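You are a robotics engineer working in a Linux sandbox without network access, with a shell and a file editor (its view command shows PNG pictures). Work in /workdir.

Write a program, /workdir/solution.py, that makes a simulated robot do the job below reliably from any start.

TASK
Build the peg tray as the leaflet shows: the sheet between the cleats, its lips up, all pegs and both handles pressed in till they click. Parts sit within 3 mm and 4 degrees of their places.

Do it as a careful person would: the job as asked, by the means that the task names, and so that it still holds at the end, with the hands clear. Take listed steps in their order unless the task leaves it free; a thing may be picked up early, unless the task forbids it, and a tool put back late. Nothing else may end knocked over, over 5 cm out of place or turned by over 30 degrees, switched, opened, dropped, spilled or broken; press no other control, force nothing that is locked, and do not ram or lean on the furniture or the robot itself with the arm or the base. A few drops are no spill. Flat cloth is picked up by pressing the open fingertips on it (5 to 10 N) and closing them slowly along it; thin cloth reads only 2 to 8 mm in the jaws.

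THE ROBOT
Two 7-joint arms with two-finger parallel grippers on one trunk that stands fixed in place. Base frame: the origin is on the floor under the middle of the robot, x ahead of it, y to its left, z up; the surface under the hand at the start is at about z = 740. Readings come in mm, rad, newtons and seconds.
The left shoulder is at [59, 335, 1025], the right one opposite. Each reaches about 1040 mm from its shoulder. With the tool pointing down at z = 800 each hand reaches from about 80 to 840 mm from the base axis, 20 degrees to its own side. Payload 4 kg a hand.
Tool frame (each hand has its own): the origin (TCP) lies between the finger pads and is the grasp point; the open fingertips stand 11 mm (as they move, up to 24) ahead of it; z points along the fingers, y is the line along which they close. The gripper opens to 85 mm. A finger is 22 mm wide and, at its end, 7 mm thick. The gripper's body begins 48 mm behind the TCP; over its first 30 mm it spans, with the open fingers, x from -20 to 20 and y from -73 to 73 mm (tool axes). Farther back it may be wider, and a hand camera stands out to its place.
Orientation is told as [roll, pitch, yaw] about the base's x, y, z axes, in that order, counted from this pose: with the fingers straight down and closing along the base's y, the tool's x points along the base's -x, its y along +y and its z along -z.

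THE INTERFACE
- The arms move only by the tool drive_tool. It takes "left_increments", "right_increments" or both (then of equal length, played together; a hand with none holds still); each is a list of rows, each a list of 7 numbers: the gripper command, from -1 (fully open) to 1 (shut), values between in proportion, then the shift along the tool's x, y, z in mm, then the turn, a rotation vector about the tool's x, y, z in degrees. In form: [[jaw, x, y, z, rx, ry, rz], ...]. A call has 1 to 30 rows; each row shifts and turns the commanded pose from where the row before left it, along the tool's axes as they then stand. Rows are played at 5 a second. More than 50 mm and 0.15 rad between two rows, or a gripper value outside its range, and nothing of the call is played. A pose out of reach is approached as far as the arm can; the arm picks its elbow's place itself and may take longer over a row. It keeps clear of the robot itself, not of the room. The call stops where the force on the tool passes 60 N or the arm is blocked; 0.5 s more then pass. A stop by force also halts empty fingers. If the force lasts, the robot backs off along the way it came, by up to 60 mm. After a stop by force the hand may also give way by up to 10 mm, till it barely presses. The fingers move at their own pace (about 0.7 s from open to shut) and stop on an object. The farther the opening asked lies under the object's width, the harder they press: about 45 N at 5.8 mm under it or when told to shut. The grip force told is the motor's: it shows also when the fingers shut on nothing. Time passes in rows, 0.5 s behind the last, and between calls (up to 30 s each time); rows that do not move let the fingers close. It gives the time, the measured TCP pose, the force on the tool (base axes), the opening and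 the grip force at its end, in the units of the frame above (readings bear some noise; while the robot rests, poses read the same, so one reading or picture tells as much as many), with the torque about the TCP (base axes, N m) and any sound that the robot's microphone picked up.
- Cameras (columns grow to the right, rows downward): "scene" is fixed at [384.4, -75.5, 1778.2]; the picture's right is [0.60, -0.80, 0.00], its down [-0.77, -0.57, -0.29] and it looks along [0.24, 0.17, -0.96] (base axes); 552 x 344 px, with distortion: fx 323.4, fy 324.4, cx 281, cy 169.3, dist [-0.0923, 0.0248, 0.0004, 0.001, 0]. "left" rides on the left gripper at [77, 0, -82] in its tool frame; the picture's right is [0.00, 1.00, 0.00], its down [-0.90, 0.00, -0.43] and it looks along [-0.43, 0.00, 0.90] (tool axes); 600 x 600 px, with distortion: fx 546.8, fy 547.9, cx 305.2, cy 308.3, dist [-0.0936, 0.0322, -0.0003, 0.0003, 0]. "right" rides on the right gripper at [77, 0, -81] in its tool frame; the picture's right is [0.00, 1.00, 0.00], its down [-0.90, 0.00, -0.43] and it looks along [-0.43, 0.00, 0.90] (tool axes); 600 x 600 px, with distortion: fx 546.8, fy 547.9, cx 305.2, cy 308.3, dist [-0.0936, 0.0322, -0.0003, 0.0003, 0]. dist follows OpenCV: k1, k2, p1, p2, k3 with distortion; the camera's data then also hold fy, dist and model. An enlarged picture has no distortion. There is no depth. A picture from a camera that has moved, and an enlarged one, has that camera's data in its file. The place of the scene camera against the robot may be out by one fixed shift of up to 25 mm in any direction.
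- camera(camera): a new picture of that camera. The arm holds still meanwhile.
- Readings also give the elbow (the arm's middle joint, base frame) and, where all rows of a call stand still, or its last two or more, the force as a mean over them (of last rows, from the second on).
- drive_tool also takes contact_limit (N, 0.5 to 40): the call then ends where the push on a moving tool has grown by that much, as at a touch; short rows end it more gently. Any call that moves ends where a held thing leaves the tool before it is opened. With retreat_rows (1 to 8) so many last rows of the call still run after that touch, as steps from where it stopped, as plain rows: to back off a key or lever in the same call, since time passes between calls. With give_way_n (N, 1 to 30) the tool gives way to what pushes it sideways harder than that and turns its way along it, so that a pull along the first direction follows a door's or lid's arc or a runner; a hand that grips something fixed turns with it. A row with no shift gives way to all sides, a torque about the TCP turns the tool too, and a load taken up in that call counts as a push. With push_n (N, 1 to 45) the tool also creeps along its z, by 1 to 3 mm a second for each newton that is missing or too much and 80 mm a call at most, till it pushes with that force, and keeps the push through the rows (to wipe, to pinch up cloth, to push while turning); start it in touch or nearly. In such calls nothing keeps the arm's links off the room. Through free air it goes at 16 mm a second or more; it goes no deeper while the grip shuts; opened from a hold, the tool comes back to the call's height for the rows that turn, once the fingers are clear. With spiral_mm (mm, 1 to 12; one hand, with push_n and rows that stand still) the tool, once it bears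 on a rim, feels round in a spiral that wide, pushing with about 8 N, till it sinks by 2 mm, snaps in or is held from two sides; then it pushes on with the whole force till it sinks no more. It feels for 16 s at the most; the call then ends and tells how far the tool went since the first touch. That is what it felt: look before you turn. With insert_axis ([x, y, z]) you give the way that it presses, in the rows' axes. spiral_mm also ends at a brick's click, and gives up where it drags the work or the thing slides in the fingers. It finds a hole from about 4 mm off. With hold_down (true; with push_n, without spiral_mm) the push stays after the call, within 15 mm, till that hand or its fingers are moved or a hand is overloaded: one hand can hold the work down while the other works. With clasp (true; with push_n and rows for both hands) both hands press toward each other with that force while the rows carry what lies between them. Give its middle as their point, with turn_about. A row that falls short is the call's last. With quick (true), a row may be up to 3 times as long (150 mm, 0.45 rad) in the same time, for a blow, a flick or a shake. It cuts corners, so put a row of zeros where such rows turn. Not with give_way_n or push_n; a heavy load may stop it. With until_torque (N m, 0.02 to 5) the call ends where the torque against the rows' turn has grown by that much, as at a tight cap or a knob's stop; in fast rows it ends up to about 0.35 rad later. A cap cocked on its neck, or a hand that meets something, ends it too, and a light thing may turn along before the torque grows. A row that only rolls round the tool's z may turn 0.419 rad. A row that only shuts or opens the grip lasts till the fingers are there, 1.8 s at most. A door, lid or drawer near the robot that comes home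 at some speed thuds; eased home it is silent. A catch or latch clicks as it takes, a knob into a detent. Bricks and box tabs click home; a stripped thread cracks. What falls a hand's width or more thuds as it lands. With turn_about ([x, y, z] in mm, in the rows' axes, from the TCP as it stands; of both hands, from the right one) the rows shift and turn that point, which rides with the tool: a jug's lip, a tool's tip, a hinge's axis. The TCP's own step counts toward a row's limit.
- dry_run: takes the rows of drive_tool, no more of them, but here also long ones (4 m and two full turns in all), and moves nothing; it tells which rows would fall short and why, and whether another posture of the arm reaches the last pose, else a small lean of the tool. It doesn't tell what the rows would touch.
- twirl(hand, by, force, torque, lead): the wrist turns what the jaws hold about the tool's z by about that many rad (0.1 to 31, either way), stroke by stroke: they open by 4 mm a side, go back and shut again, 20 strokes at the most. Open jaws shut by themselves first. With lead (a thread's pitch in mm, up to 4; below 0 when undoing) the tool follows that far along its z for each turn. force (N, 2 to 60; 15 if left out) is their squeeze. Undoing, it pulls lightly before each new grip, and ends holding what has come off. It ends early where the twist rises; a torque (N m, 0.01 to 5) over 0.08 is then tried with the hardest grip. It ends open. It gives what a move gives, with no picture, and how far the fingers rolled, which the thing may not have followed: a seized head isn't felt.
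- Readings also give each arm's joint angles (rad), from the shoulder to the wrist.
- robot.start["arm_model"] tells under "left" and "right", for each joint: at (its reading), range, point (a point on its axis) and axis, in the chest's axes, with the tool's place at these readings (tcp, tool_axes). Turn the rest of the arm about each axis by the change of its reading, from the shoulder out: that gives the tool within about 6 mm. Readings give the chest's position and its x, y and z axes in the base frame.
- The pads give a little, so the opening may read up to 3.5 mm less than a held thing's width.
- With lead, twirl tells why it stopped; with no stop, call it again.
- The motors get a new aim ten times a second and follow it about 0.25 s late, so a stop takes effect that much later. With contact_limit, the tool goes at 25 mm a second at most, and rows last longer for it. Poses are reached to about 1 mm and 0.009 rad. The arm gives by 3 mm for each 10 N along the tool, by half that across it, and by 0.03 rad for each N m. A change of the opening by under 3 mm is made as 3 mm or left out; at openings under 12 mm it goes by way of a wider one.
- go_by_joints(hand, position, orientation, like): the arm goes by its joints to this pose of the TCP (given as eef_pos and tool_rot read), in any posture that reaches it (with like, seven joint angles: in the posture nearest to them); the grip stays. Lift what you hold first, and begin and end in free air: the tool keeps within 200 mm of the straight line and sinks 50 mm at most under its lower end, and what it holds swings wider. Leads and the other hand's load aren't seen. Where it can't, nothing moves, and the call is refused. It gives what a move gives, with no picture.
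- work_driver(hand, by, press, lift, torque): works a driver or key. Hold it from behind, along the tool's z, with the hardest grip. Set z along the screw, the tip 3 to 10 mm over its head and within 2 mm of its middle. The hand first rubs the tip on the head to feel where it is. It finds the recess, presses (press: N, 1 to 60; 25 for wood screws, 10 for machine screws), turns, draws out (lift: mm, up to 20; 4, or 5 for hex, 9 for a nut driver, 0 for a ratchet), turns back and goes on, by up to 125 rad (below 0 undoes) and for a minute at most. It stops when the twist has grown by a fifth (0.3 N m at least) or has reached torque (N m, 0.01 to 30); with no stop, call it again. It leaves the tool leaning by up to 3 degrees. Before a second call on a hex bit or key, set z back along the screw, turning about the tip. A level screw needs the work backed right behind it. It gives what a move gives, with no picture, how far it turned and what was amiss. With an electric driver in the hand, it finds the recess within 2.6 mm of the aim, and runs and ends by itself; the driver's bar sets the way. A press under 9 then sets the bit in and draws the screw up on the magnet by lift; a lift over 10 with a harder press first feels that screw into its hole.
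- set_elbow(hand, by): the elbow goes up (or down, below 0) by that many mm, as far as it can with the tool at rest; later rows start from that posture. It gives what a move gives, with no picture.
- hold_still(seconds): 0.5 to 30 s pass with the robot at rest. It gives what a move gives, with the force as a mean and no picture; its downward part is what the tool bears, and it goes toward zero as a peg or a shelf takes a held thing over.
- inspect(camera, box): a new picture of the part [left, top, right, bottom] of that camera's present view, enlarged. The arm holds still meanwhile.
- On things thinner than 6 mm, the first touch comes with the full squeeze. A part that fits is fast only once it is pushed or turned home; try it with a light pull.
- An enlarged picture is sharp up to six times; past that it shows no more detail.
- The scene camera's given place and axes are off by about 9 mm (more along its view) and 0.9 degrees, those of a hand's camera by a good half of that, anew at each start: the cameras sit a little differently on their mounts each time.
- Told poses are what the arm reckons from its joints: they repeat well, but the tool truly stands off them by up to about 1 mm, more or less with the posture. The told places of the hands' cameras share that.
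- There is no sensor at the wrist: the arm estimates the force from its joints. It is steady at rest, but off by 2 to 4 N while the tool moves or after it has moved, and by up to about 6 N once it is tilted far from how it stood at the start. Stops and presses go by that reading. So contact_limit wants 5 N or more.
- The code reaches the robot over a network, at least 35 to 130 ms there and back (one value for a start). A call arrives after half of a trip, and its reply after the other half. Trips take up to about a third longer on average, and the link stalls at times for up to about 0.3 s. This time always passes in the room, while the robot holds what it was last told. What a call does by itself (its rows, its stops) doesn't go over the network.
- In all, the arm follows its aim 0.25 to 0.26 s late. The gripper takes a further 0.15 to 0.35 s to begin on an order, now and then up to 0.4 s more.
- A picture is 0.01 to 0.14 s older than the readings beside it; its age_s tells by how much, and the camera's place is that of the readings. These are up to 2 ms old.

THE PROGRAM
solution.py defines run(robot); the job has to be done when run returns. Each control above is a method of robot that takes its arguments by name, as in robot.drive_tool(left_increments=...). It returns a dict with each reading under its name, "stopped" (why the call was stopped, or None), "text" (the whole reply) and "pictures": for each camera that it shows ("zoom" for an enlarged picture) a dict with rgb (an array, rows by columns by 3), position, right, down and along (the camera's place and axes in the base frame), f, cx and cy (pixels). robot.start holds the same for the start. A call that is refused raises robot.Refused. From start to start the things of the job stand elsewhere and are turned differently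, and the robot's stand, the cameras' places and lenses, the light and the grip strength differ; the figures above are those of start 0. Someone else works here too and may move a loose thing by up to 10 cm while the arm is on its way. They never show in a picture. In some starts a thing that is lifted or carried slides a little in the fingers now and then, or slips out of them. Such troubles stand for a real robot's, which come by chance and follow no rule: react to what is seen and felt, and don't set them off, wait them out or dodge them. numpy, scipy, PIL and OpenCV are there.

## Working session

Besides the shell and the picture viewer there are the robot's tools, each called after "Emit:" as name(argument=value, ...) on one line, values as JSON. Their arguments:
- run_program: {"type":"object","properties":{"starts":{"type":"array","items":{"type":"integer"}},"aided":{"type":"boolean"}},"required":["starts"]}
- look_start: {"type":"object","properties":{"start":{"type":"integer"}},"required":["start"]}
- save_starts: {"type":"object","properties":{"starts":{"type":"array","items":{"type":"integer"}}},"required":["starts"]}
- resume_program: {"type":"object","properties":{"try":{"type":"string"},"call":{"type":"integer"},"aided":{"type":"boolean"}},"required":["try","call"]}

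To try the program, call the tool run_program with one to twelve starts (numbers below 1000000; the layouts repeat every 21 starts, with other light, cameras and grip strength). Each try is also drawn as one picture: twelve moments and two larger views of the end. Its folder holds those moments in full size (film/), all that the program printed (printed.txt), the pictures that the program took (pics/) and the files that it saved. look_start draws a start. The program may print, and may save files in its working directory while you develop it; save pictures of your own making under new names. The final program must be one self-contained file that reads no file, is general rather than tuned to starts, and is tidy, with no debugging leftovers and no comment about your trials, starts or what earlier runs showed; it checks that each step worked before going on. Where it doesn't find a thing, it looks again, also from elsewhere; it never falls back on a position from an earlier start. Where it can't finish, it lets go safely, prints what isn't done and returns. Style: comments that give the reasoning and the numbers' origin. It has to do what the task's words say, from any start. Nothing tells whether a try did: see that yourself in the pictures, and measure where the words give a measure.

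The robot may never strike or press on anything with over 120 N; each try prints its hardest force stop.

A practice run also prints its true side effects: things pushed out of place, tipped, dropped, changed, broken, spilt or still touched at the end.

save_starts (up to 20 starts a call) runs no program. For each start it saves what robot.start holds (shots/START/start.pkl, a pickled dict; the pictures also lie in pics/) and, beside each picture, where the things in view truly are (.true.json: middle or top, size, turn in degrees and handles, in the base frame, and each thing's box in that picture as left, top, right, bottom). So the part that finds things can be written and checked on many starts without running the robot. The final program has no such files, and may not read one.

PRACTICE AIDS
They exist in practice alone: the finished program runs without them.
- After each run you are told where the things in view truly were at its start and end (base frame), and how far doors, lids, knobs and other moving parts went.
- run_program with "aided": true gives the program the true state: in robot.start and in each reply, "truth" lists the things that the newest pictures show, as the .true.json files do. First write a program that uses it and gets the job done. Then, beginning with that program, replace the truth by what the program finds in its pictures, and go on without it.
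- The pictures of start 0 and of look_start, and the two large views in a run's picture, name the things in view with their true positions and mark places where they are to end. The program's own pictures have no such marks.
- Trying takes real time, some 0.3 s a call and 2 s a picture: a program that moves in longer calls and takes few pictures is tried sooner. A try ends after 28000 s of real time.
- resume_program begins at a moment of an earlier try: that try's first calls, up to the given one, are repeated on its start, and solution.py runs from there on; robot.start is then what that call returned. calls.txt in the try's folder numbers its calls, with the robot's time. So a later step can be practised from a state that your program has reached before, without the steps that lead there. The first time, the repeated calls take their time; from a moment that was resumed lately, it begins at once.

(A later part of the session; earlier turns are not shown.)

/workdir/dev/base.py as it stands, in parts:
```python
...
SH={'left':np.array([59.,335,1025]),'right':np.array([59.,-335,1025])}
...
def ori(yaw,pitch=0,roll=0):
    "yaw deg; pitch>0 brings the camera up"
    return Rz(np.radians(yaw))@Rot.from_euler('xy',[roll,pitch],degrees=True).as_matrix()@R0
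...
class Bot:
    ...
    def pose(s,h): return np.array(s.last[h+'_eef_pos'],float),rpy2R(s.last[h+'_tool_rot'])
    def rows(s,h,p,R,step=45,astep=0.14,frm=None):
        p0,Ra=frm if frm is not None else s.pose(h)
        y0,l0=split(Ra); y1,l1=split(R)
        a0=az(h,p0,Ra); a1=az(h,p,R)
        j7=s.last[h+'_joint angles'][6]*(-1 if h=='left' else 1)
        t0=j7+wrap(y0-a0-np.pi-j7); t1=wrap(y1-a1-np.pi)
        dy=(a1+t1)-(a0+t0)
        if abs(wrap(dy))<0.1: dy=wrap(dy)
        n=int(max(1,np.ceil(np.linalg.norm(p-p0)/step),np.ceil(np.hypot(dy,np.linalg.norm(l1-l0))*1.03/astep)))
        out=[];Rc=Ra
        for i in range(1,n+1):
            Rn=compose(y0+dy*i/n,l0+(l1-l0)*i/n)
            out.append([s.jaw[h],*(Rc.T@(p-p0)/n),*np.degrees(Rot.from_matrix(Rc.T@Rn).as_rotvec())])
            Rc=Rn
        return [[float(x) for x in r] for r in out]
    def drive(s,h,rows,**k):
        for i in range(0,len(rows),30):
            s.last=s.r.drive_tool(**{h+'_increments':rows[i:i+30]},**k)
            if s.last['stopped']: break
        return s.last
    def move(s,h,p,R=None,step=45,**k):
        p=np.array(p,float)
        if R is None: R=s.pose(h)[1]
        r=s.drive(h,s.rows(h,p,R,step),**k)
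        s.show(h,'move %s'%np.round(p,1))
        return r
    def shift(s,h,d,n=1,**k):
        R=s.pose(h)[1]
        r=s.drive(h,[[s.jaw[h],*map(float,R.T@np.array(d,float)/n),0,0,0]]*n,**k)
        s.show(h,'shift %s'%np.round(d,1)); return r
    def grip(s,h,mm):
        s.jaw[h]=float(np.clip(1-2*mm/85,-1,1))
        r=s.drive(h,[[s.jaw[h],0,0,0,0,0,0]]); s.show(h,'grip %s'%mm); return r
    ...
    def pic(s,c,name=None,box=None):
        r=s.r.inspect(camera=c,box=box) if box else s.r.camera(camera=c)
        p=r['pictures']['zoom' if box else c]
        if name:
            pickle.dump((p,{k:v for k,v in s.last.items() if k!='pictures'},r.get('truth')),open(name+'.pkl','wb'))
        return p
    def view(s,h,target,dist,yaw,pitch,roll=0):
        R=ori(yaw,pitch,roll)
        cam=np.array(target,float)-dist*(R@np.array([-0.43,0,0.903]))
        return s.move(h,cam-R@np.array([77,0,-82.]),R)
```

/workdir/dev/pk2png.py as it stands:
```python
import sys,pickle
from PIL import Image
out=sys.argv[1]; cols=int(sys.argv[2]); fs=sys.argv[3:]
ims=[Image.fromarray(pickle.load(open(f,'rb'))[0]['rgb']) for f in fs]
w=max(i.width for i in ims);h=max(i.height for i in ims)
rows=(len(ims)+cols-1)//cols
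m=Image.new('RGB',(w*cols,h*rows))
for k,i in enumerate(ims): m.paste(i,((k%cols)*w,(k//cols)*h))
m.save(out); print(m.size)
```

View /tmp/a.png

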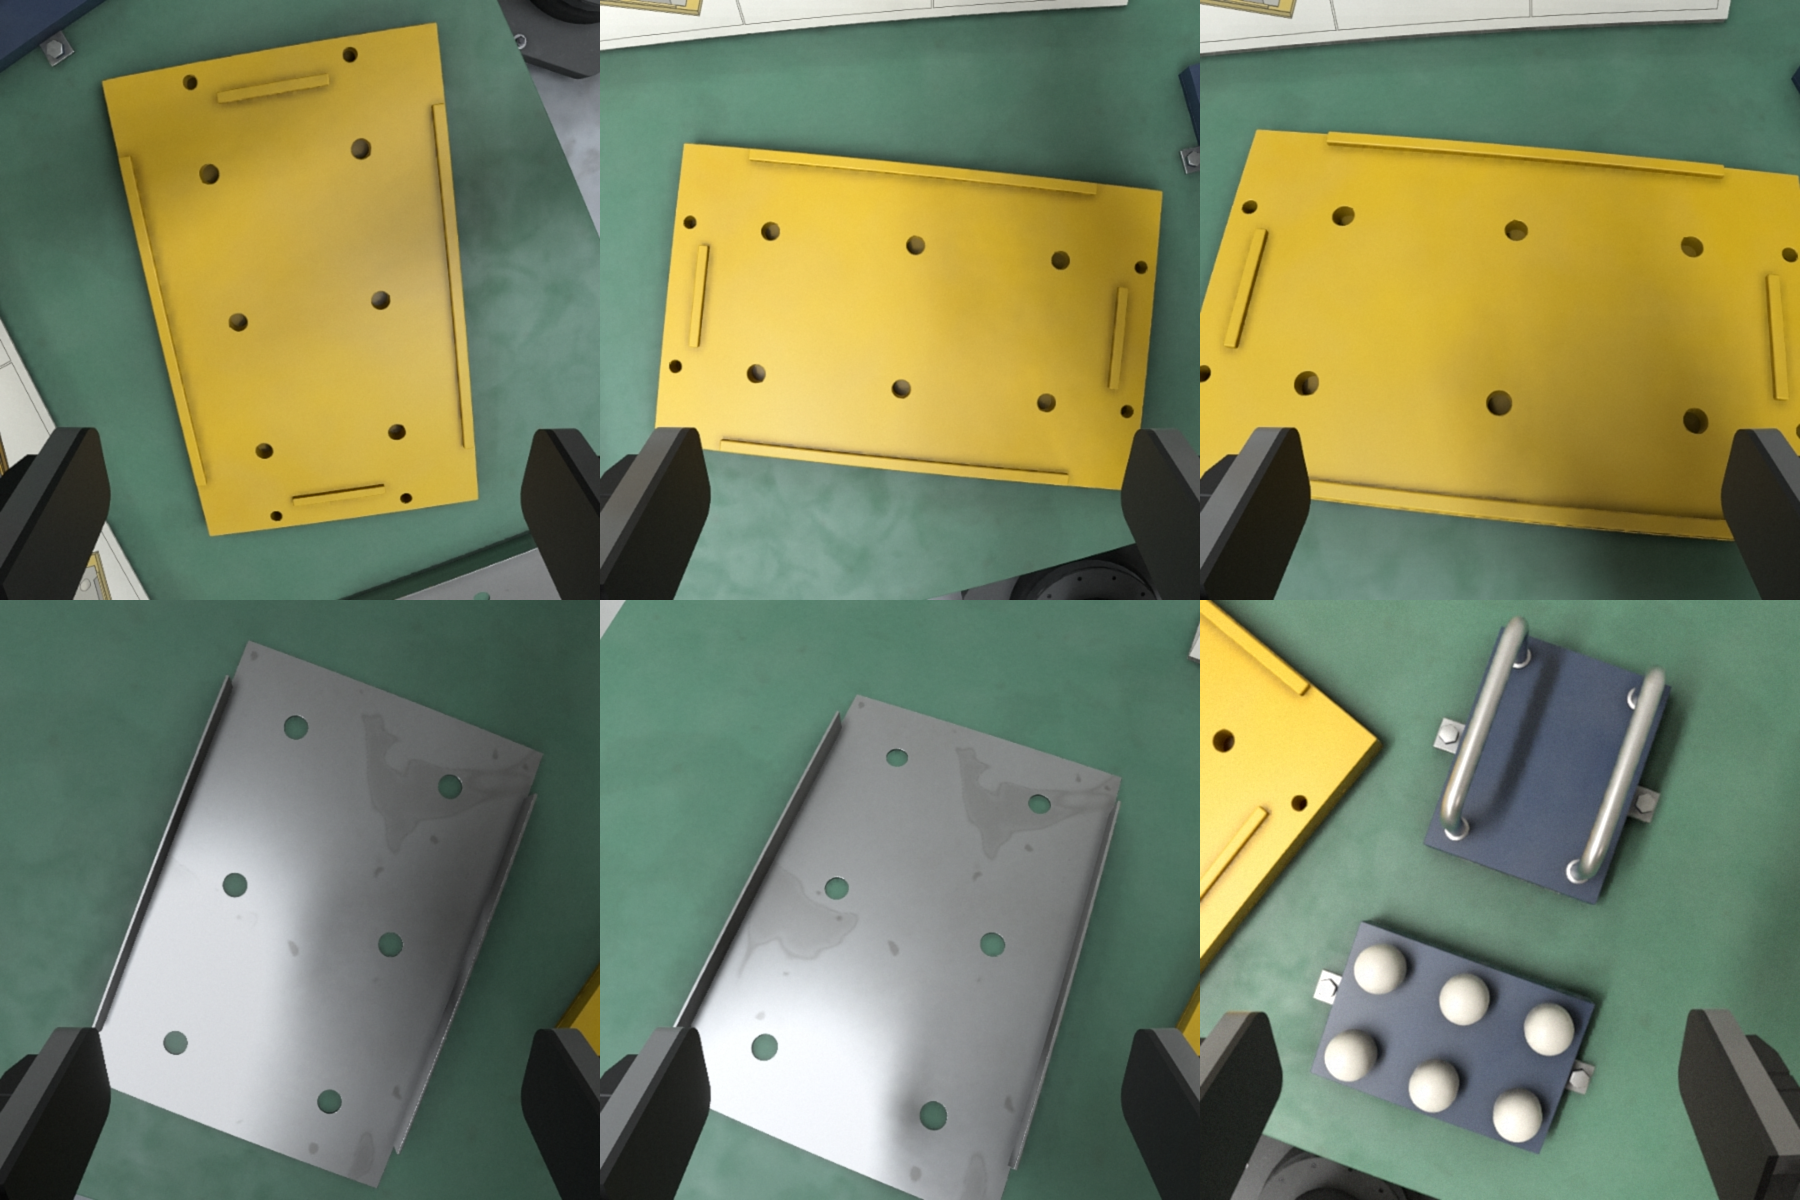

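View /tmp/b.png

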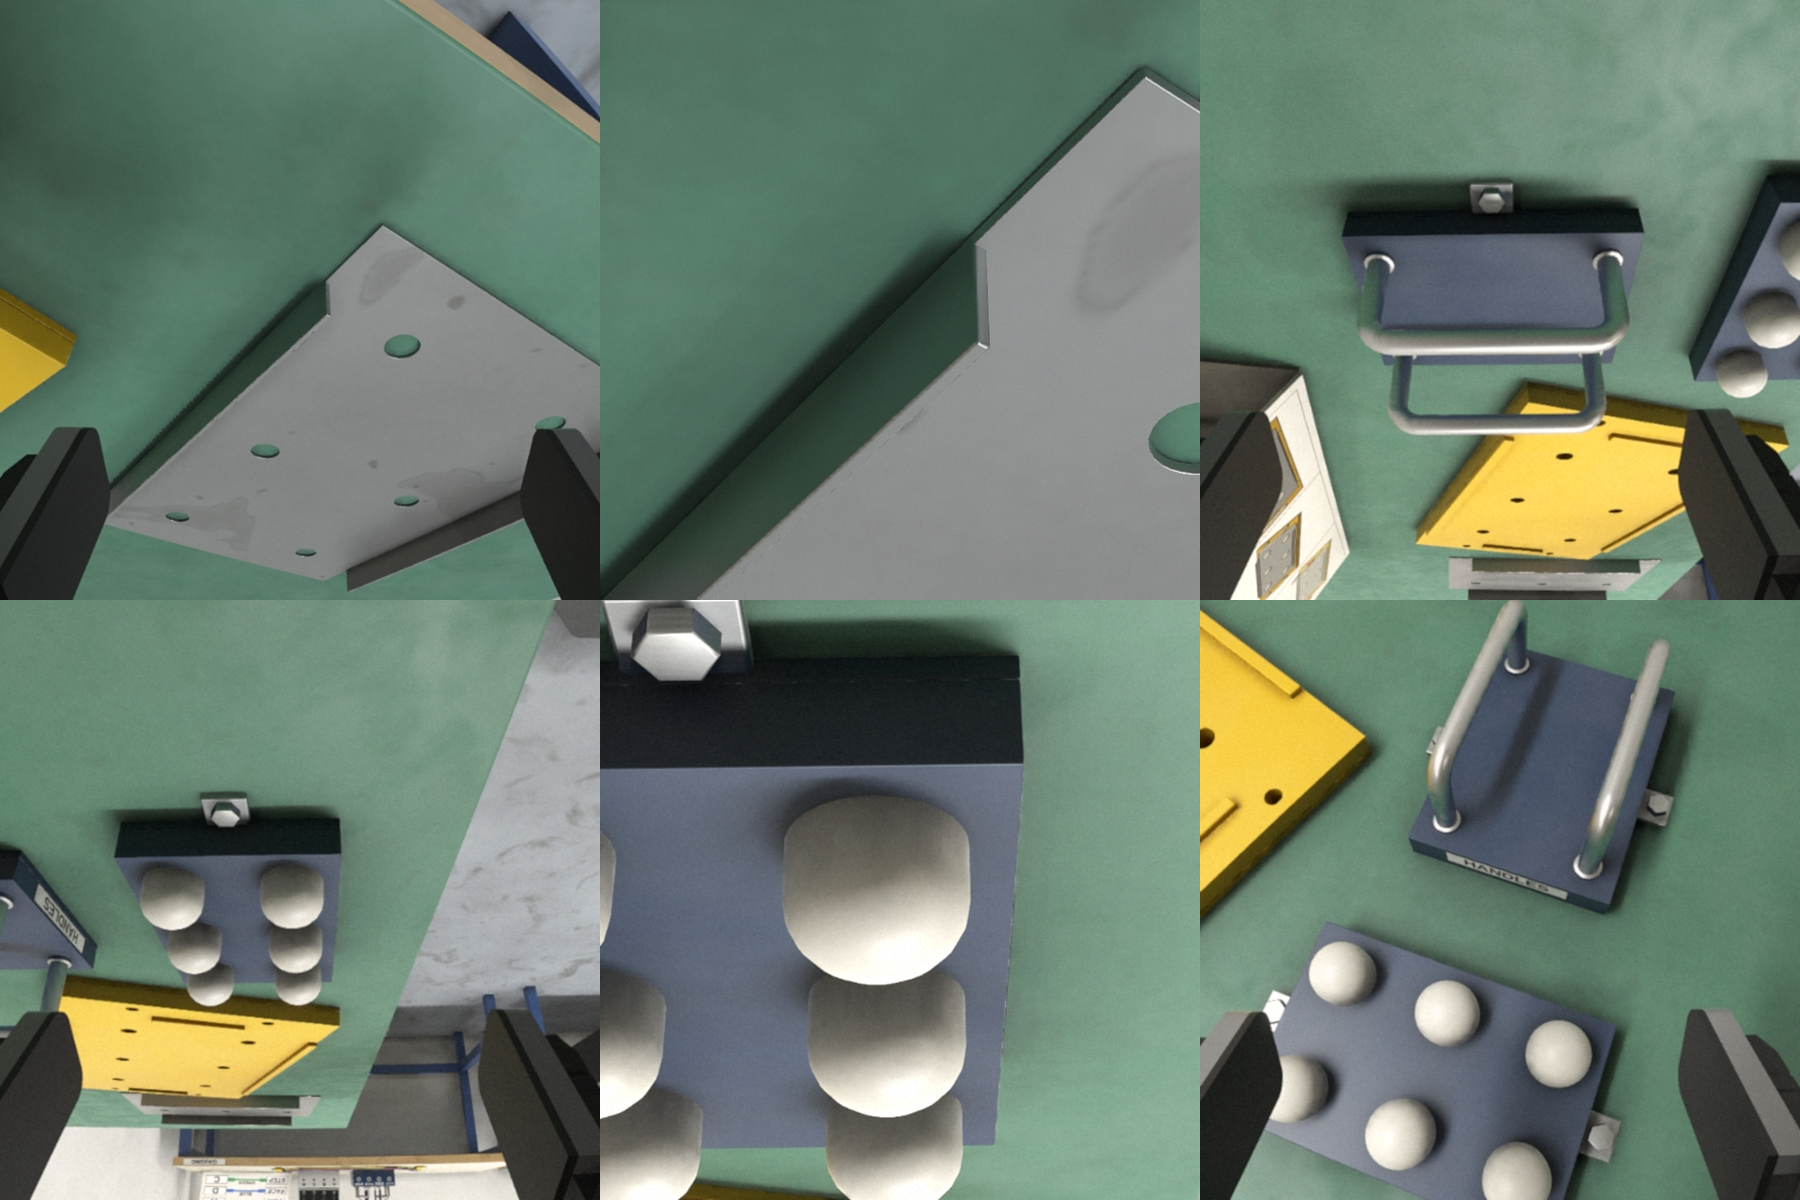

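```bash
cd /workdir; cat > dev/geo.py <<'EOF'
import numpy as np, cv2, pickle, sys
from scipy.spatial.transform import Rotation as Rot
from scipy.optimize import least_squares
from scipy.ndimage import map_coordinates, gaussian_filter
class Cam:
    def __init__(s,p,corr=None):
        s.p=p; s.rgb=p['rgb']
        A=np.c_[p['right'],p['down'],p['along']]; u,_,v=np.linalg.svd(A); s.A0=u@v; s.o0=np.array(p['position'],float)
        s.f=np.array([p['f'],p.get('fy',p['f'])]); s.c=np.array([p['cx'],p['cy']]); s.d=np.array(p.get('dist',np.zeros(5)),float)
        s.set(np.zeros(6) if corr is None else corr)
    def set(s,c):
        s.o=s.o0+s.A0@c[:3]; s.A=s.A0@Rot.from_rotvec(c[3:6]).as_matrix(); s.fs=1+(c[6] if len(c)>6 else 0); return s
    def dist(s,n):
        x,y=n[...,0],n[...,1]; r=x*x+y*y; k1,k2,p1,p2,k3=s.d; g=1+r*(k1+r*(k2+r*k3))
        return np.stack([x*g+2*p1*x*y+p2*(r+2*x*x),y*g+p1*(r+2*y*y)+2*p2*x*y],-1)
    def px(s,P):
        q=(np.asarray(P,float)-s.o)@s.A
        return s.dist(q[...,:2]/q[...,2:])*s.f*s.fs+s.c
    def ray(s,uv):
        t=(np.asarray(uv,float)-s.c)/s.f/s.fs; n=t.copy()
        for _ in range(8): n=n+t-s.dist(n)
        return np.concatenate([n,np.ones(n.shape[:-1]+(1,))],-1)@s.A.T
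    def plane(s,uv,z):
        d=s.ray(uv); return s.o+d*((z-s.o[2])/d[...,2])[...,None]
    def ortho(s,c,yaw,z,w,h,res):
        u,v=np.meshgrid(np.arange(-w,w+1e-6,res),np.arange(h,-h-1e-6,-res))
        P=np.stack([c[0]+u*np.cos(yaw)-v*np.sin(yaw),c[1]+u*np.sin(yaw)+v*np.cos(yaw),0*u+z],-1)
        q=s.px(P).astype(np.float32)
        return cv2.remap(s.rgb,q[...,0],q[...,1],cv2.INTER_CUBIC)
def circle(cam,chan,c,r,span=2.5,sign=1):
    c=np.array(c,float)
    for it in range(3):
        a=np.linspace(0,2*np.pi,48,endpoint=False); rr=r+np.arange(-span,span+1e-6,0.1)
        e=np.stack([np.cos(a),np.sin(a),0*a],-1)
        q=cam.px(c+e[:,None]*rr[None,:,None])
        if q.min()<1 or q.max()>598: return None
        v=map_coordinates(chan,[q[...,1],q[...,0]],order=3,prefilter=False)
        g=sign*np.gradient(v,axis=1); k=g.argmax(1); w=g.max(1)
        pts=c[:2]+e[:,:2]*rr[k][:,None]
        sol=least_squares(lambda x:np.hypot(*(pts-x[:2]).T)-x[2],[c[0],c[1],r],loss='cauchy',f_scale=0.15)
        c[:2]=sol.x[:2]; r=sol.x[2]; span=1.5
    return c,r,np.median(abs(sol.fun))
def load(n): return pickle.load(open(n,'rb'))
EOF
cat > dev/m1.py <<'EOF'
from geo import *
D='../runs/003_start0/'
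cams=[Cam(load(D+'Lb%d.pkl'%k)[0]) for k in range(7)]
c0=np.array([682,187.]); yw=np.radians(-110)
Rb=np.array([[np.cos(yw),-np.sin(yw)],[np.sin(yw),np.cos(yw)]])
loc=np.array([[x,y] for x in(-100,0,100) for y in(-50,50)]+[[x,y] for x in(-157,157) for y in(-50,50)],float)
obs=[]
for k,cam in enumerate(cams):
    im=cam.rgb.astype(np.float32); R=im[...,0]
    bg=cv2.medianBlur(cam.rgb[...,0],41).astype(np.float32)
    n,lab,st,ce=cv2.connectedComponentsWithStats((R<0.7*bg).astype(np.uint8))
    P=cam.plane(ce[1:],755)[:,:2]; L=(P-c0)@Rb
    for j,l in enumerate(loc):
        d=np.hypot(*(L-l).T)+1e3*((st[1:,4]<40)|(st[1:,4]>700)); i=d.argmin()
        if d[i]<15:
            r=circle(cam,np.log(gaussian_filter(R,0.5)+10),[*P[i],755],6.3 if j<6 else 4.5)
            if r and r[2]<0.15: obs.append((k,j,cam.px(r[0]),r[1]))
print(len(obs))
def res(x,nf):
    for c in cams: c.set(x[:6] if not nf else np.r_[x[:6],x[-1]])
    Pw=np.c_[x[7:27].reshape(-1,2),np.full(10,x[6])]
    return np.concatenate([cams[k].px(Pw[j])-uv for k,j,uv,r in obs])
for nf in (0,1):
    x0=np.r_[np.zeros(6),755,(loc@Rb.T+c0).ravel(),0]
    s=least_squares(res,x0,args=(nf,),x_scale='jac')
    x=s.x; print('corr',x[:3].round(2),np.degrees(x[3:6]).round(2),'z',x[6],'f',x[-1],'rms',s.fun.std())
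    W=x[7:27].reshape(-1,2); m=W.mean(0); d=W[[4,5,8,9]].mean(0)-W[[0,1,6,7]].mean(0); y=np.arctan2(d[1],d[0]); print(m,np.degrees(y))
    print(((W-m)@np.array([[np.cos(y),-np.sin(y)],[np.sin(y),np.cos(y)]])).round(2).tolist())
    f=s.fun.reshape(-1,2); ks=np.array([o[0] for o in obs])
    print([f[ks==k].mean(0).round(2).tolist() for k in range(7)])
    if not nf: np.save('corrL.npy',x[:6]); keep=(m,y,x[6],x[:6])
print('radii',np.median([o[3] for o in obs if o[1]<6]),np.median([o[3] for o in obs if o[1]>=6]))
m,y,z,c=keep
o=cams[3].set(c).ortho(m,y,760,180,120,0.25)
o=o.copy()
for gx in range(-180,181,10): cv2.line(o,(int((gx+180)*4),0),(int((gx+180)*4),20 if gx%50 else 40),(255,0,0))
for gy in range(-120,121,10): cv2.line(o,(0,int((gy+120)*4)),(20 if gy%50 else 40,int((gy+120)*4)),(255,0,0))
cv2.imwrite('/tmp/a.png',o[...,::-1])
g=o[...,0].astype(float)
np.set_printoptions(linewidth=200)
for sl,nm in ((g[440:520].mean(0),'x'),(g[:,500:900].mean(1),'y')):
    gr=np.gradient(sl); off=180 if nm=='x' else 120
    print(nm,[(i/4-off,round(gr[i],1)) for i in range(1,len(gr)-1) if abs(gr[i])>1.2 and abs(gr[i])>=abs(gr[i-1]) and abs(gr[i])>abs(gr[i+1])])
EOF
cd dev; python3 m1.py | sed 's/np.float64//g'
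```

```text
66
corr [-2.94 -1.68  5.55] [ 0.27  0.18 -0.06] z 754.9886013827706 f 45784.80056744288 rms 0.4650203482491973
[682.18551189 186.16665372] -110.51458867603046
[[-100.61, -49.25], [-100.51, 49.34], [0.05, -49.3], [0.0, 49.3], [100.72, -49.3], [100.62, 49.29], [-158.1, -50.39], [-157.85, 50.29], [157.91, -50.36], [157.78, 50.37]]
[[-0.57, -0.45], [0.51, 0.21], [0.22, 0.33], [-0.19, -0.29], [-0.94, -0.1], [0.65, -0.12], [0.17, 0.41]]
corr [-2.94 -1.66  5.58] [ 0.28  0.18 -0.07] z 754.9999854380516 f -0.001125523281358314 rms 0.46497736418461605
[682.18489837 186.16724092] -110.50529089059127
[[-100.71, -49.3], [-100.62, 49.39], [0.05, -49.35], [0.01, 49.36], [100.82, -49.35], [100.72, 49.34], [-158.27, -50.44], [-158.02, 50.35], [158.07, -50.42], [157.95, 50.42]]
[[-0.57, -0.45], [0.51, 0.2], [0.22, 0.34], [-0.19, -0.29], [-0.93, -0.1], [0.65, -0.11], [0.17, 0.41]]
radii 6.39642199405667 4.290036216373688
x [(-174.75, (-1.3)), (-170.0, (-1.4)), (-166.5, (24.0)), (-150.75, (-1.3)), (-147.5, (5.5)), (-141.5, (-25.5)), (-140.0, (17.8)), (-136.5, (3.1)), (137.5, (-2.5)), (140.0, (-4.8)), (141.75, (10.1)), (148.25, (-6.6)), (151.5, (1.5)), (152.25, (1.5)), (166.75, (-18.2))]
y [(-114.75, (-2.0)), (-107.25, (-1.2)), (-103.75, (27.7)), (-97.5, (3.7)), (-96.25, (-15.5)), (-94.75, (3.8)), (-92.0, (2.1)), (-42.5, (2.0)), (42.75, (-1.2)), (53.0, (1.3)), (55.0, (1.8)), (95.5, (-13.7)), (97.0, (23.1)), (104.5, (-23.0))]
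```

View /tmp/a.png

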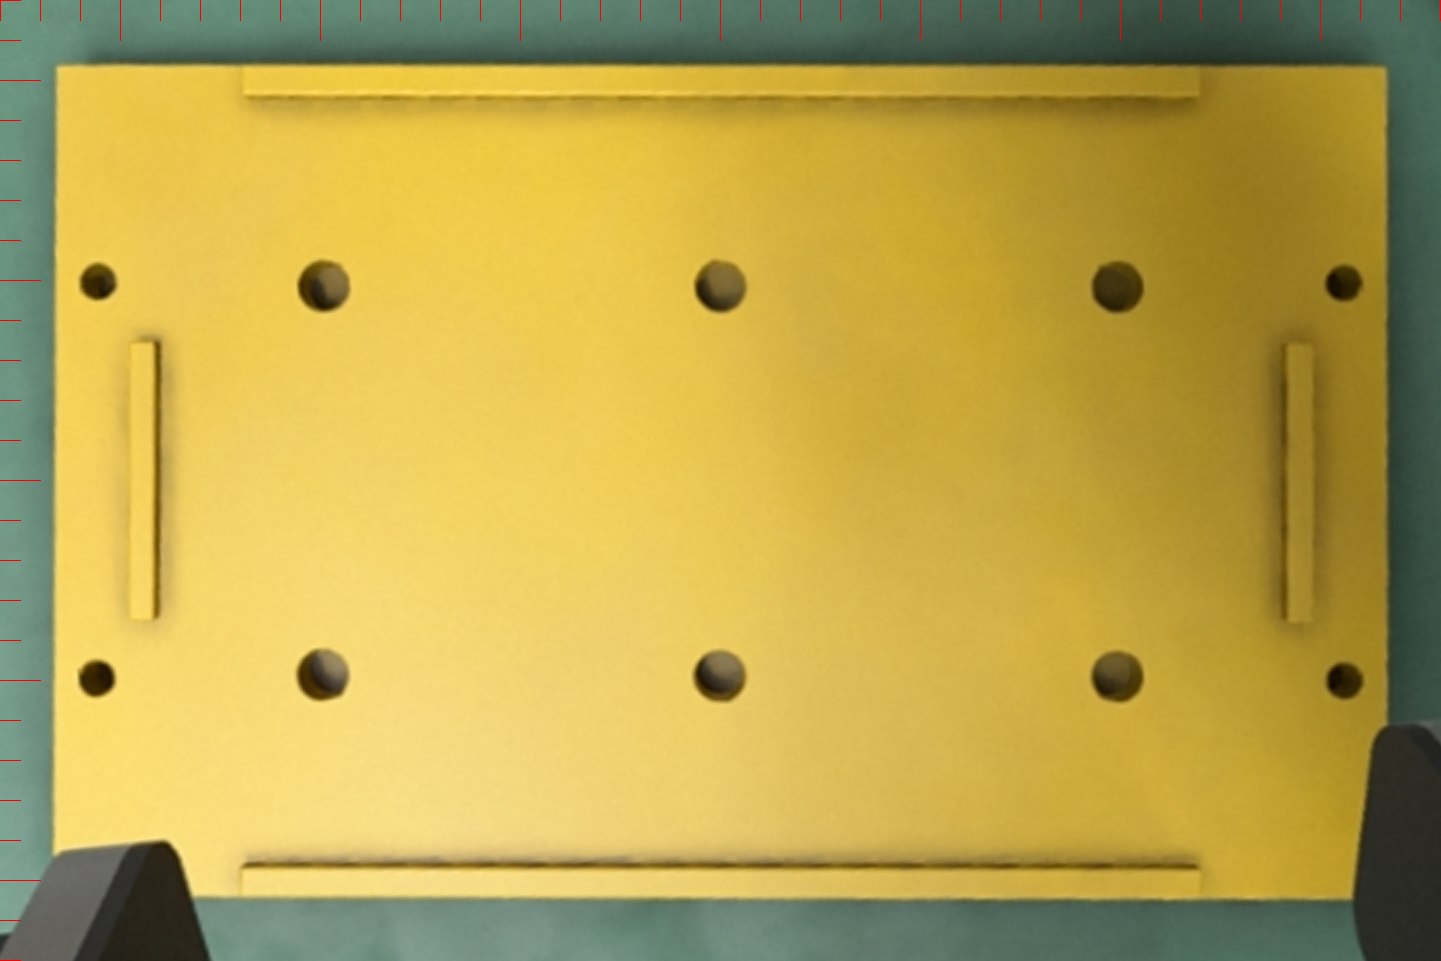

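```bash
cd /workdir/dev; sed -i "s/x0=np.r_\[np.zeros(6),755,(loc@Rb.T+c0).ravel(),0\]/x0=np.r_[np.zeros(6),755,(loc@Rb.T+c0).ravel(),[0]*nf]/; s/s=least_squares(res,x0,args=(nf,),x_scale='jac')/s=least_squares(res,x0,args=(nf,),method='lm',xtol=1e-14,ftol=1e-14)/" m1.py; python3 m1.py | sed 's/np.float64//g' | head -9
cat > m2.py <<'EOF'
from geo import *
D='../runs/003_start0/'
corr=np.load('corrL.npy')
cams=[Cam(load(D+'Ls%d.pkl'%k)[0],corr) for k in range(4)]
c0=np.array([685,534.]); yw=np.radians(174)
Rb=np.array([[np.cos(yw),-np.sin(yw)],[np.sin(yw),np.cos(yw)]])
loc=np.array([[x,y] for x in(-100,0,100) for y in(-49,49)],float)
for cam in cams:
    im=cam.rgb.astype(np.float32); g=gaussian_filter(im[...,1]-im[...,0],0.5)
    out=[circle(cam,g,[*(c0+Rb@l),741.5],7,span=3,sign=-1) for l in loc]
    W=np.array([o[0][:2] for o in out]); m=W.mean(0); d=W[4:].mean(0)-W[:2].mean(0); y=np.arctan2(d[1],d[0])
    print(m.round(2),np.degrees(y).round(2),((W-m)@np.array([[np.cos(y),-np.sin(y)],[np.sin(y),np.cos(y)]])).round(2).tolist(),np.round([o[1] for o in out],2))
o=cams[1].ortho(m,y,758,160,110,0.25).copy()
for gx in range(-160,161,10): cv2.line(o,(int((gx+160)*4),0),(int((gx+160)*4),20 if gx%50 else 40),(255,0,0))
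for gy in range(-110,111,10): cv2.line(o,(0,int((gy+110)*4)),(20 if gy%50 else 40,int((gy+110)*4)),(255,0,0))
cv2.imwrite('/tmp/a.png',o[...,::-1])
EOF
python3 m2.py
```

```text
66
corr [-2.94 -1.68  5.55] [ 0.27  0.18 -0.06] z 754.9886008865708 f 20.739760058856128 rms 0.4650203475026316
[682.18551169 186.16665388] -110.51458656193587
[[-100.61, -49.25], [-100.51, 49.34], [0.05, -49.3], [0.0, 49.3], [100.72, -49.3], [100.62, 49.29], [-158.1, -50.39], [-157.85, 50.29], [157.91, -50.36], [157.78, 50.37]]
[[-0.57, -0.45], [0.51, 0.21], [0.22, 0.33], [-0.19, -0.29], [-0.94, -0.1], [0.65, -0.12], [0.17, 0.41]]
corr [-2.94 -1.66  5.58] [ 0.28  0.18 -0.07] z 754.9999851046771 f -0.0011251931651147062 rms 0.46497736373647913
[682.18489861 186.16724091] -110.50529559911487
[[-100.71, -49.3], [-100.62, 49.39], [0.05, -49.35], [0.01, 49.36], [100.82, -49.35], [100.72, 49.34], [-158.27, -50.44], [-158.02, 50.35], [158.07, -50.42], [157.95, 50.42]]
[[-0.57, -0.45], [0.51, 0.2], [0.22, 0.34], [-0.19, -0.29], [-0.93, -0.1], [0.65, -0.11], [0.17, 0.41]]
[684.49 533.08] 174.3 [[-100.25, -49.18], [-100.23, 49.19], [0.0, -49.22], [-0.04, 49.21], [100.17, -49.22], [100.34, 49.23]] [6.92 6.91 6.93 6.94 6.82 6.89]
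[684.98 532.35] 174.19 [[-100.11, -49.01], [-100.22, 48.99], [-0.11, -49.16], [-0.15, 49.19], [100.23, -49.26], [100.37, 49.24]] [6.87 6.9  6.86 6.97 6.77 6.89]
[685.11 531.33] 174.14 [[-100.01, -49.16], [-100.29, 49.14], [-0.03, -49.14], [-0.18, 49.18], [100.21, -49.19], [100.3, 49.17]] [6.73 6.81 6.83 7.   6.89 7.  ]
[685.13 532.18] 174.23 [[-100.17, -49.05], [-100.27, 49.07], [-0.06, -49.15], [-0.15, 49.11], [100.47, -49.19], [100.17, 49.21]] [6.76 6.94 6.74 6.75 6.72 6.75]
```

View /tmp/a.png

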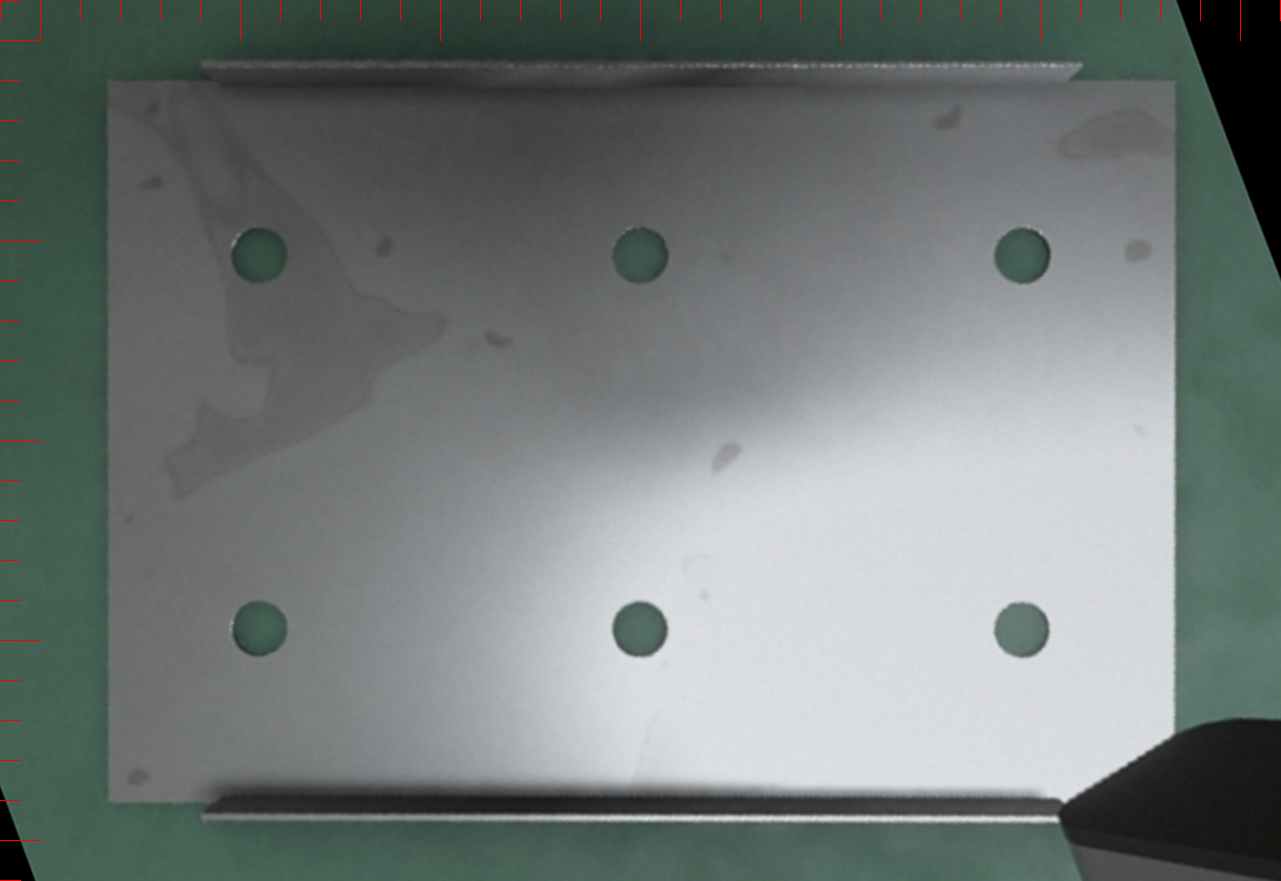

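```bash
cd /workdir; python3 - <<'EOF'
s=open('dev/base.py').read()
s=s.replace("s.n=0\n","s.n=0\n        s.cmd={h:s.pose(h) for h in SH}\n")
s=s.replace("p0,Ra=frm if frm is not None else s.pose(h)","p0,Ra=frm if frm is not None else s.cmd[h]")
s=s.replace("""            if s.last['stopped']: break
""","""            p,R=s.cmd[h]
            for r in rows[i:i+30]:
                p=p+R@np.array(r[1:4]); R=R@Rot.from_rotvec(r[4:],degrees=True).as_matrix()
            s.cmd[h]=(p,R)
            if s.last['stopped'] or 'out of reach' in s.last['text'] or 'push_n' in k:
                s.cmd[h]=s.pose(h); break
""")
s=s.replace("if R is None: R=s.pose(h)[1]","if R is None: R=s.cmd[h][1]").replace("        R=s.pose(h)[1]\n","        R=s.cmd[h][1]\n")
s+='''    def truth(s,name):
        print('   truth',[(t['centre'],t['yaw'],t['tilt'],t['foot_top_z']) for t in s.r.camera(camera='scene').get('truth',{}) if name in t['name']])
'''
open('dev/base.py','w').write(s)
EOF
python3 -c "
import pickle; print(pickle.load(open('runs/003_start0/Lb0.pkl','rb'))[2])"
cat dev/base.py > solution.py; cat >> solution.py <<'EOF'
def run(robot):
    b=Bot(robot)
    h='left'
    b.move(h,[540,360,850],ori(174.2))
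    b.grip(h,0)
    b.move(h,[540,360,775])
    b.shift(h,[0,0,-20],10,contact_limit=6)
    b.shift(h,[0,0,0],3)
    b.shift(h,[0,0,2],1)
    b.shift(h,[0,0,0],3)
    b.move(h,[540,360,800])
    b.move(h,[682,187,800])
    b.move(h,[682,187,790])
    b.shift(h,[0,0,-20],10,contact_limit=6)
    b.shift(h,[0,0,0],3)
    b.move(h,[682,187,830])
    b.grip(h,25)
    b.move(h,[694.5,627.8,830]); b.pic(h,'above')
    b.move(h,[694.5,627.8,769]); b.pic(h,'at')
    b.grip(h,0); b.shift(h,[0,0,0],3); b.pic(h,'shut')
    b.shift(h,[0,0,10],3);b.shift(h,[0,0,0],3)
    b.shift(h,[0,0,40],4);b.shift(h,[0,0,0],3); b.pic(h,'up')
    b.truth('sheet')
    b.view('right',[685,534,780],550,-90+10,-30); b.pic('right','side');b.pic('right','sidez',[150,150,450,450])
    b.shift(h,[0,0,0],20)
    b.truth('sheet')
EOF
```

```text
[{'name': 'tray board', 'centre': [682.0, 187.0, 750.0], 'size': [336.0, 210.0, 20.0], 'yaw': -110.0, 'tilt': 0, 'foot_top_z': [740.0, 760.0]}, {'name': 'facing sheet', 'centre': [685.0, 534.0, 749.0], 'size': [280.0, 190.0, 18.0], 'yaw': 174.0, 'tilt': 0, 'foot_top_z': [740.0, 758.0]}, {'name': 'locating peg', 'centre': [555.0, -52.0, 761.0], 'size': [26.0, 26.0, 33.0], 'yaw': -90.0, 'tilt': 0, 'foot_top_z': [745.0, 778.0]}, {'name': 'locating peg', 'centre': [555.0, -100.0, 761.0], 'size': [26.0, 26.0, 33.0], 'yaw': -90.0, 'tilt': 0, 'foot_top_z': [745.0, 778.0]}, {'name': 'locating peg', 'centre': [555.0, -148.0, 761.0], 'size': [26.0, 26.0, 33.0], 'yaw': -90.0, 'tilt': 0, 'foot_top_z': [745.0, 778.0]}, {'name': 'locating peg', 'centre': [605.0, -52.0, 761.0], 'size': [26.0, 26.0, 33.0], 'yaw': -90.0, 'tilt': 0, 'foot_top_z': [745.0, 778.0]}, {'name': 'locating peg', 'centre': [605.0, -100.0, 761.0], 'size': [26.0, 26.0, 33.0], 'yaw': -90.0, 'tilt': 0, 'foot_top_z':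 [745.0, 778.0]}, {'name': 'locating peg', 'centre': [605.0, -148.0, 761.0], 'size': [26.0, 26.0, 33.0], 'yaw': -90.0, 'tilt': 0, 'foot_top_z': [745.0, 778.0]}, {'name': 'carrying handle', 'centre': [740.0, -65.0, 775.0], 'size': [13.0, 113.0, 60.0], 'yaw': -90.0, 'tilt': 0, 'foot_top_z': [745.0, 805.0]}, {'name': 'carrying handle', 'centre': [740.0, -135.0, 775.0], 'size': [13.0, 113.0, 60.0], 'yaw': -90.0, 'tilt': 0, 'foot_top_z': [745.0, 805.0]}, {'name': 'leaflet', 'centre': [993.0, 166.0, 873.0], 'size': [420.0, 193.0, 265.0], 'yaw': -100.0, 'tilt': 0, 'foot_top_z': [740.0, 1005.0]}]
```

```bash
cd /workdir; sed -i "s/550,-90+10,-30/500,85,-45/" solution.py; grep -n "view('right'" solution.py
```

```text
100:    b.view('right',[685,534,780],500,85,-45); b.pic('right','side');b.pic('right','sidez',[150,150,450,450])
```

Emit:
run_program(starts=[0], aided=true)

```text
start 0: the program ran to its end; ended at 49 s after 33 calls; force stops 0; side effects: pt sheet is still touched; picture: runs/004_start0/film.png
truly, at the start (base frame, mm): tray board middle [682.0, 187.0, 750.0], turned -110.0 degrees; facing sheet middle [685.0, 534.0, 749.0], turned 174.0 degrees; locating peg middle [555.0, -52.0, 761.0], turned -90.0 degrees; locating peg middle [555.0, -100.0, 761.0], turned -90.0 degrees; locating peg middle [555.0, -148.0, 761.0], turned -90.0 degrees; locating peg middle [605.0, -52.0, 761.0], turned -90.0 degrees; locating peg middle [605.0, -100.0, 761.0], turned -90.0 degrees; locating peg middle [605.0, -148.0, 761.0], turned -90.0 degrees; carrying handle middle [740.0, -65.0, 775.0], turned -90.0 degrees; carrying handle middle [740.0, -135.0, 775.0], turned -90.0 degrees
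truly, at the end (base frame, mm): tray board middle [682.0, 187.0, 750.0], turned -110.0 degrees; facing sheet middle [685.0, 536.0, 793.0], turned 174.0 degrees; locating peg middle [555.0, -52.0, 761.0], turned -90.0 degrees; locating peg middle [605.0, -52.0, 761.0], turned -90.0 degrees; carrying handle middle [740.0, -135.0, 775.0], turned -90.0 degrees; leaflet middle [993.0, 166.0, 873.0], turned -100.0 degrees
 [0.2, -1.0, 0.3] M [0.12, -0.08, -0.06] o 0.0 36.3  
move [682. 187. 800.] | l 16.2 [682.1, 185.7, 800.7] [-0.002, -0.005, 3.037] F [2.5, -0.8, -0.9] M [-0.03, 0.35, -0.07] o 0.0 35.4  
move [682. 187. 790.] | l 17.0 [681.0, 186.0, 790.2] [0.002, -0.002, 3.037] F [0.3, -1.9, 0.5] M [0.3, -0.03, -0.05] o 0.0 35.8  
shift [  0   0 -20] | l 19.4 [681.3, 186.7, 778.6] [0.002, -0.002, 3.037] F [0.6, -3.6, 1.2] M [0.51, 0.17, -0.05] o 0.0 35.3 stopped in row 9 (left hand): the force on the tool changed by as much as was asked; the commanded pose now lies on the row's line, as far along as the tool got ["stopped in row 9 (left hand): the force on the tool changed by as much as was asked; the commanded pose now lies on the row's line, as far along as the tool got"]
shift [0 0 0] | l 20.6 [681.4, 186.6, 778.6] [0.002, -0.002, 3.037] F [0.9, -3.7, 0.9] M [0.51, 0.16, -0.05] o 0.0 35.5  
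move [682. 187. 830.] | l 21.6 [681.5, 187.1, 830.2] [0.002, -0.002, 3.037] F [1.2, -3.1, -2.2] M [0.53, 0.25, -0.09] o 0.0 35.6  
grip 25 | l 23.0 [681.6, 186.8, 830.3] [0.002, -0.002, 3.037] F [1.4, -3.0, -2.2] M [0.52, 0.26, -0.13] o 24.7 0.1  
move [694.5 627.8 830. ] | l 25.6 [693.6, 627.5, 830.9] [0.007, 0.0, 3.037] F [1.5, -1.6, 1.6] M [0.23, 0.19, -0.04] o 24.7 0.0  
move [694.5 627.8 769. ] | l 26.7 [693.5, 628.1, 769.6] [0.003, -0.001, 3.037] F [3.0, -1.1, 1.5] M [0.25, 0.42, -0.05] o 24.7 0.1  
grip 0 | l 28.3 [693.5, 627.6, 770.6] [0.003, -0.001, 3.039] F [2.6, -2.9, 0.4] M [0.37, 0.2, -0.1] o 1.9 39.0  
shift [0 0 0] | l 29.5 [693.4, 628.1, 770.5] [0.002, 0.0, 3.037] F [2.8, -2.0, 0.4] M [0.41, 0.84, 0.07] o 1.9 39.4  
shift [ 0  0 10] | l 30.9 [694.5, 627.7, 779.4] [-0.003, -0.002, 3.037] F [1.0, -1.3, -0.9] M [0.32, 0.11, -0.09] o 1.9 38.9  
shift [0 0 0] | l 32.1 [694.0, 628.4, 779.2] [0.0, -0.002, 3.037] F [1.7, 0.1, -1.7] M [0.24, 0.21, -0.1] o 2.3 39.4  
shift [ 0  0 40] | l 33.5 [694.3, 628.5, 819.7] [0.0, -0.002, 3.037] F [0.1, -1.3, -3.6] M [0.48, 0.05, 0.01] o 2.3 39.7  
shift [0 0 0] | l 34.7 [694.0, 628.3, 819.8] [0.0, -0.002, 3.037] F [-0.1, -0.7, -3.0] M [0.39, 0.03, 0.02] o 2.3 40.1  
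   truth [([685.0, 536.0, 793.0], 174.0, 3, [779.0, 808.0])]
move [653.7 176.5 943.7] | r 43.7 [654.1, 176.3, 943.5] [0.002, -0.785, 1.48] F [-2.3, -0.6, 0.5] M [0.15, -0.23, -0.19] o 85.1 0.1  
shift [0 0 0] | l 48.5 [693.9, 628.3, 819.5] [0.0, -0.002, 3.037] F [0.9, -0.9, -2.6] M [0.46, 0.16, -0.06] o 2.3 39.6  
   truth [([685.0, 536.0, 793.0], 174.0, 3, [778.0, 807.0])]
```

```bash
cd /workdir/runs/004_start0; head -9 printed.txt | cut -c1-170;  python3 ../../dev/pk2png.py /tmp/a.png 3 above.pkl at.pkl shut.pkl up.pkl side.pkl sidez.pkl
```

```text
move [540. 360. 850.] | l 5.3 [539.6, 359.9, 850.7] [0.002, -0.006, 3.042] F [1.7, -1.2, -1.2] M [0.14, 0.26, 0.03] o 85.1 0.1  
grip 0 | l 7.1 [539.9, 359.9, 850.9] [0.0, -0.004, 3.042] F [2.0, -1.8, -1.3] M [0.23, 0.29, 0.03] o 0.0 34.9  
move [540. 360. 775.] | l 8.1 [539.5, 360.1, 775.3] [0.002, -0.007, 3.042] F [0.7, -0.9, -0.1] M [0.2, 0.05, 0.15] o 0.0 35.4  
shift [  0   0 -20] | l 10.6 [540.0, 360.1, 763.0] [0.002, -0.005, 3.042] F [2.3, -1.3, 0.9] M [0.19, 0.35, 0.07] o 0.0 36.4 stopped in row 10 (left hand): the force on t
shift [0 0 0] | l 11.8 [540.1, 360.1, 763.0] [0.002, -0.004, 3.042] F [2.5, -1.4, 0.3] M [0.2, 0.37, 0.07] o 0.0 36.7  
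shift [0 0 2] | l 12.6 [540.4, 360.2, 765.3] [0.002, -0.004, 3.042] F [1.0, -0.1, 0.1] M [0.05, 0.22, -0.09] o 0.0 36.0  
shift [0 0 0] | l 13.8 [540.3, 360.2, 765.1] [0.002, -0.005, 3.042] F [0.9, -0.1, 0.1] M [0.05, 0.21, -0.09] o 0.0 36.0  
move [540. 360. 800.] | l 14.6 [539.7, 359.5, 800.2] [0.0, -0.004, 3.042] F [0.2, -1.0, 0.3] M [0.12, -0.08, -0.06] o 0.0 36.3  
move [682. 187. 800.] | l 16.2 [682.1, 185.7, 800.7] [-0.002, -0.005, 3.037] F [2.5, -0.8, -0.9] M [-0.03, 0.35, -0.07] o 0.0 35.4  
(1800, 1200)
```

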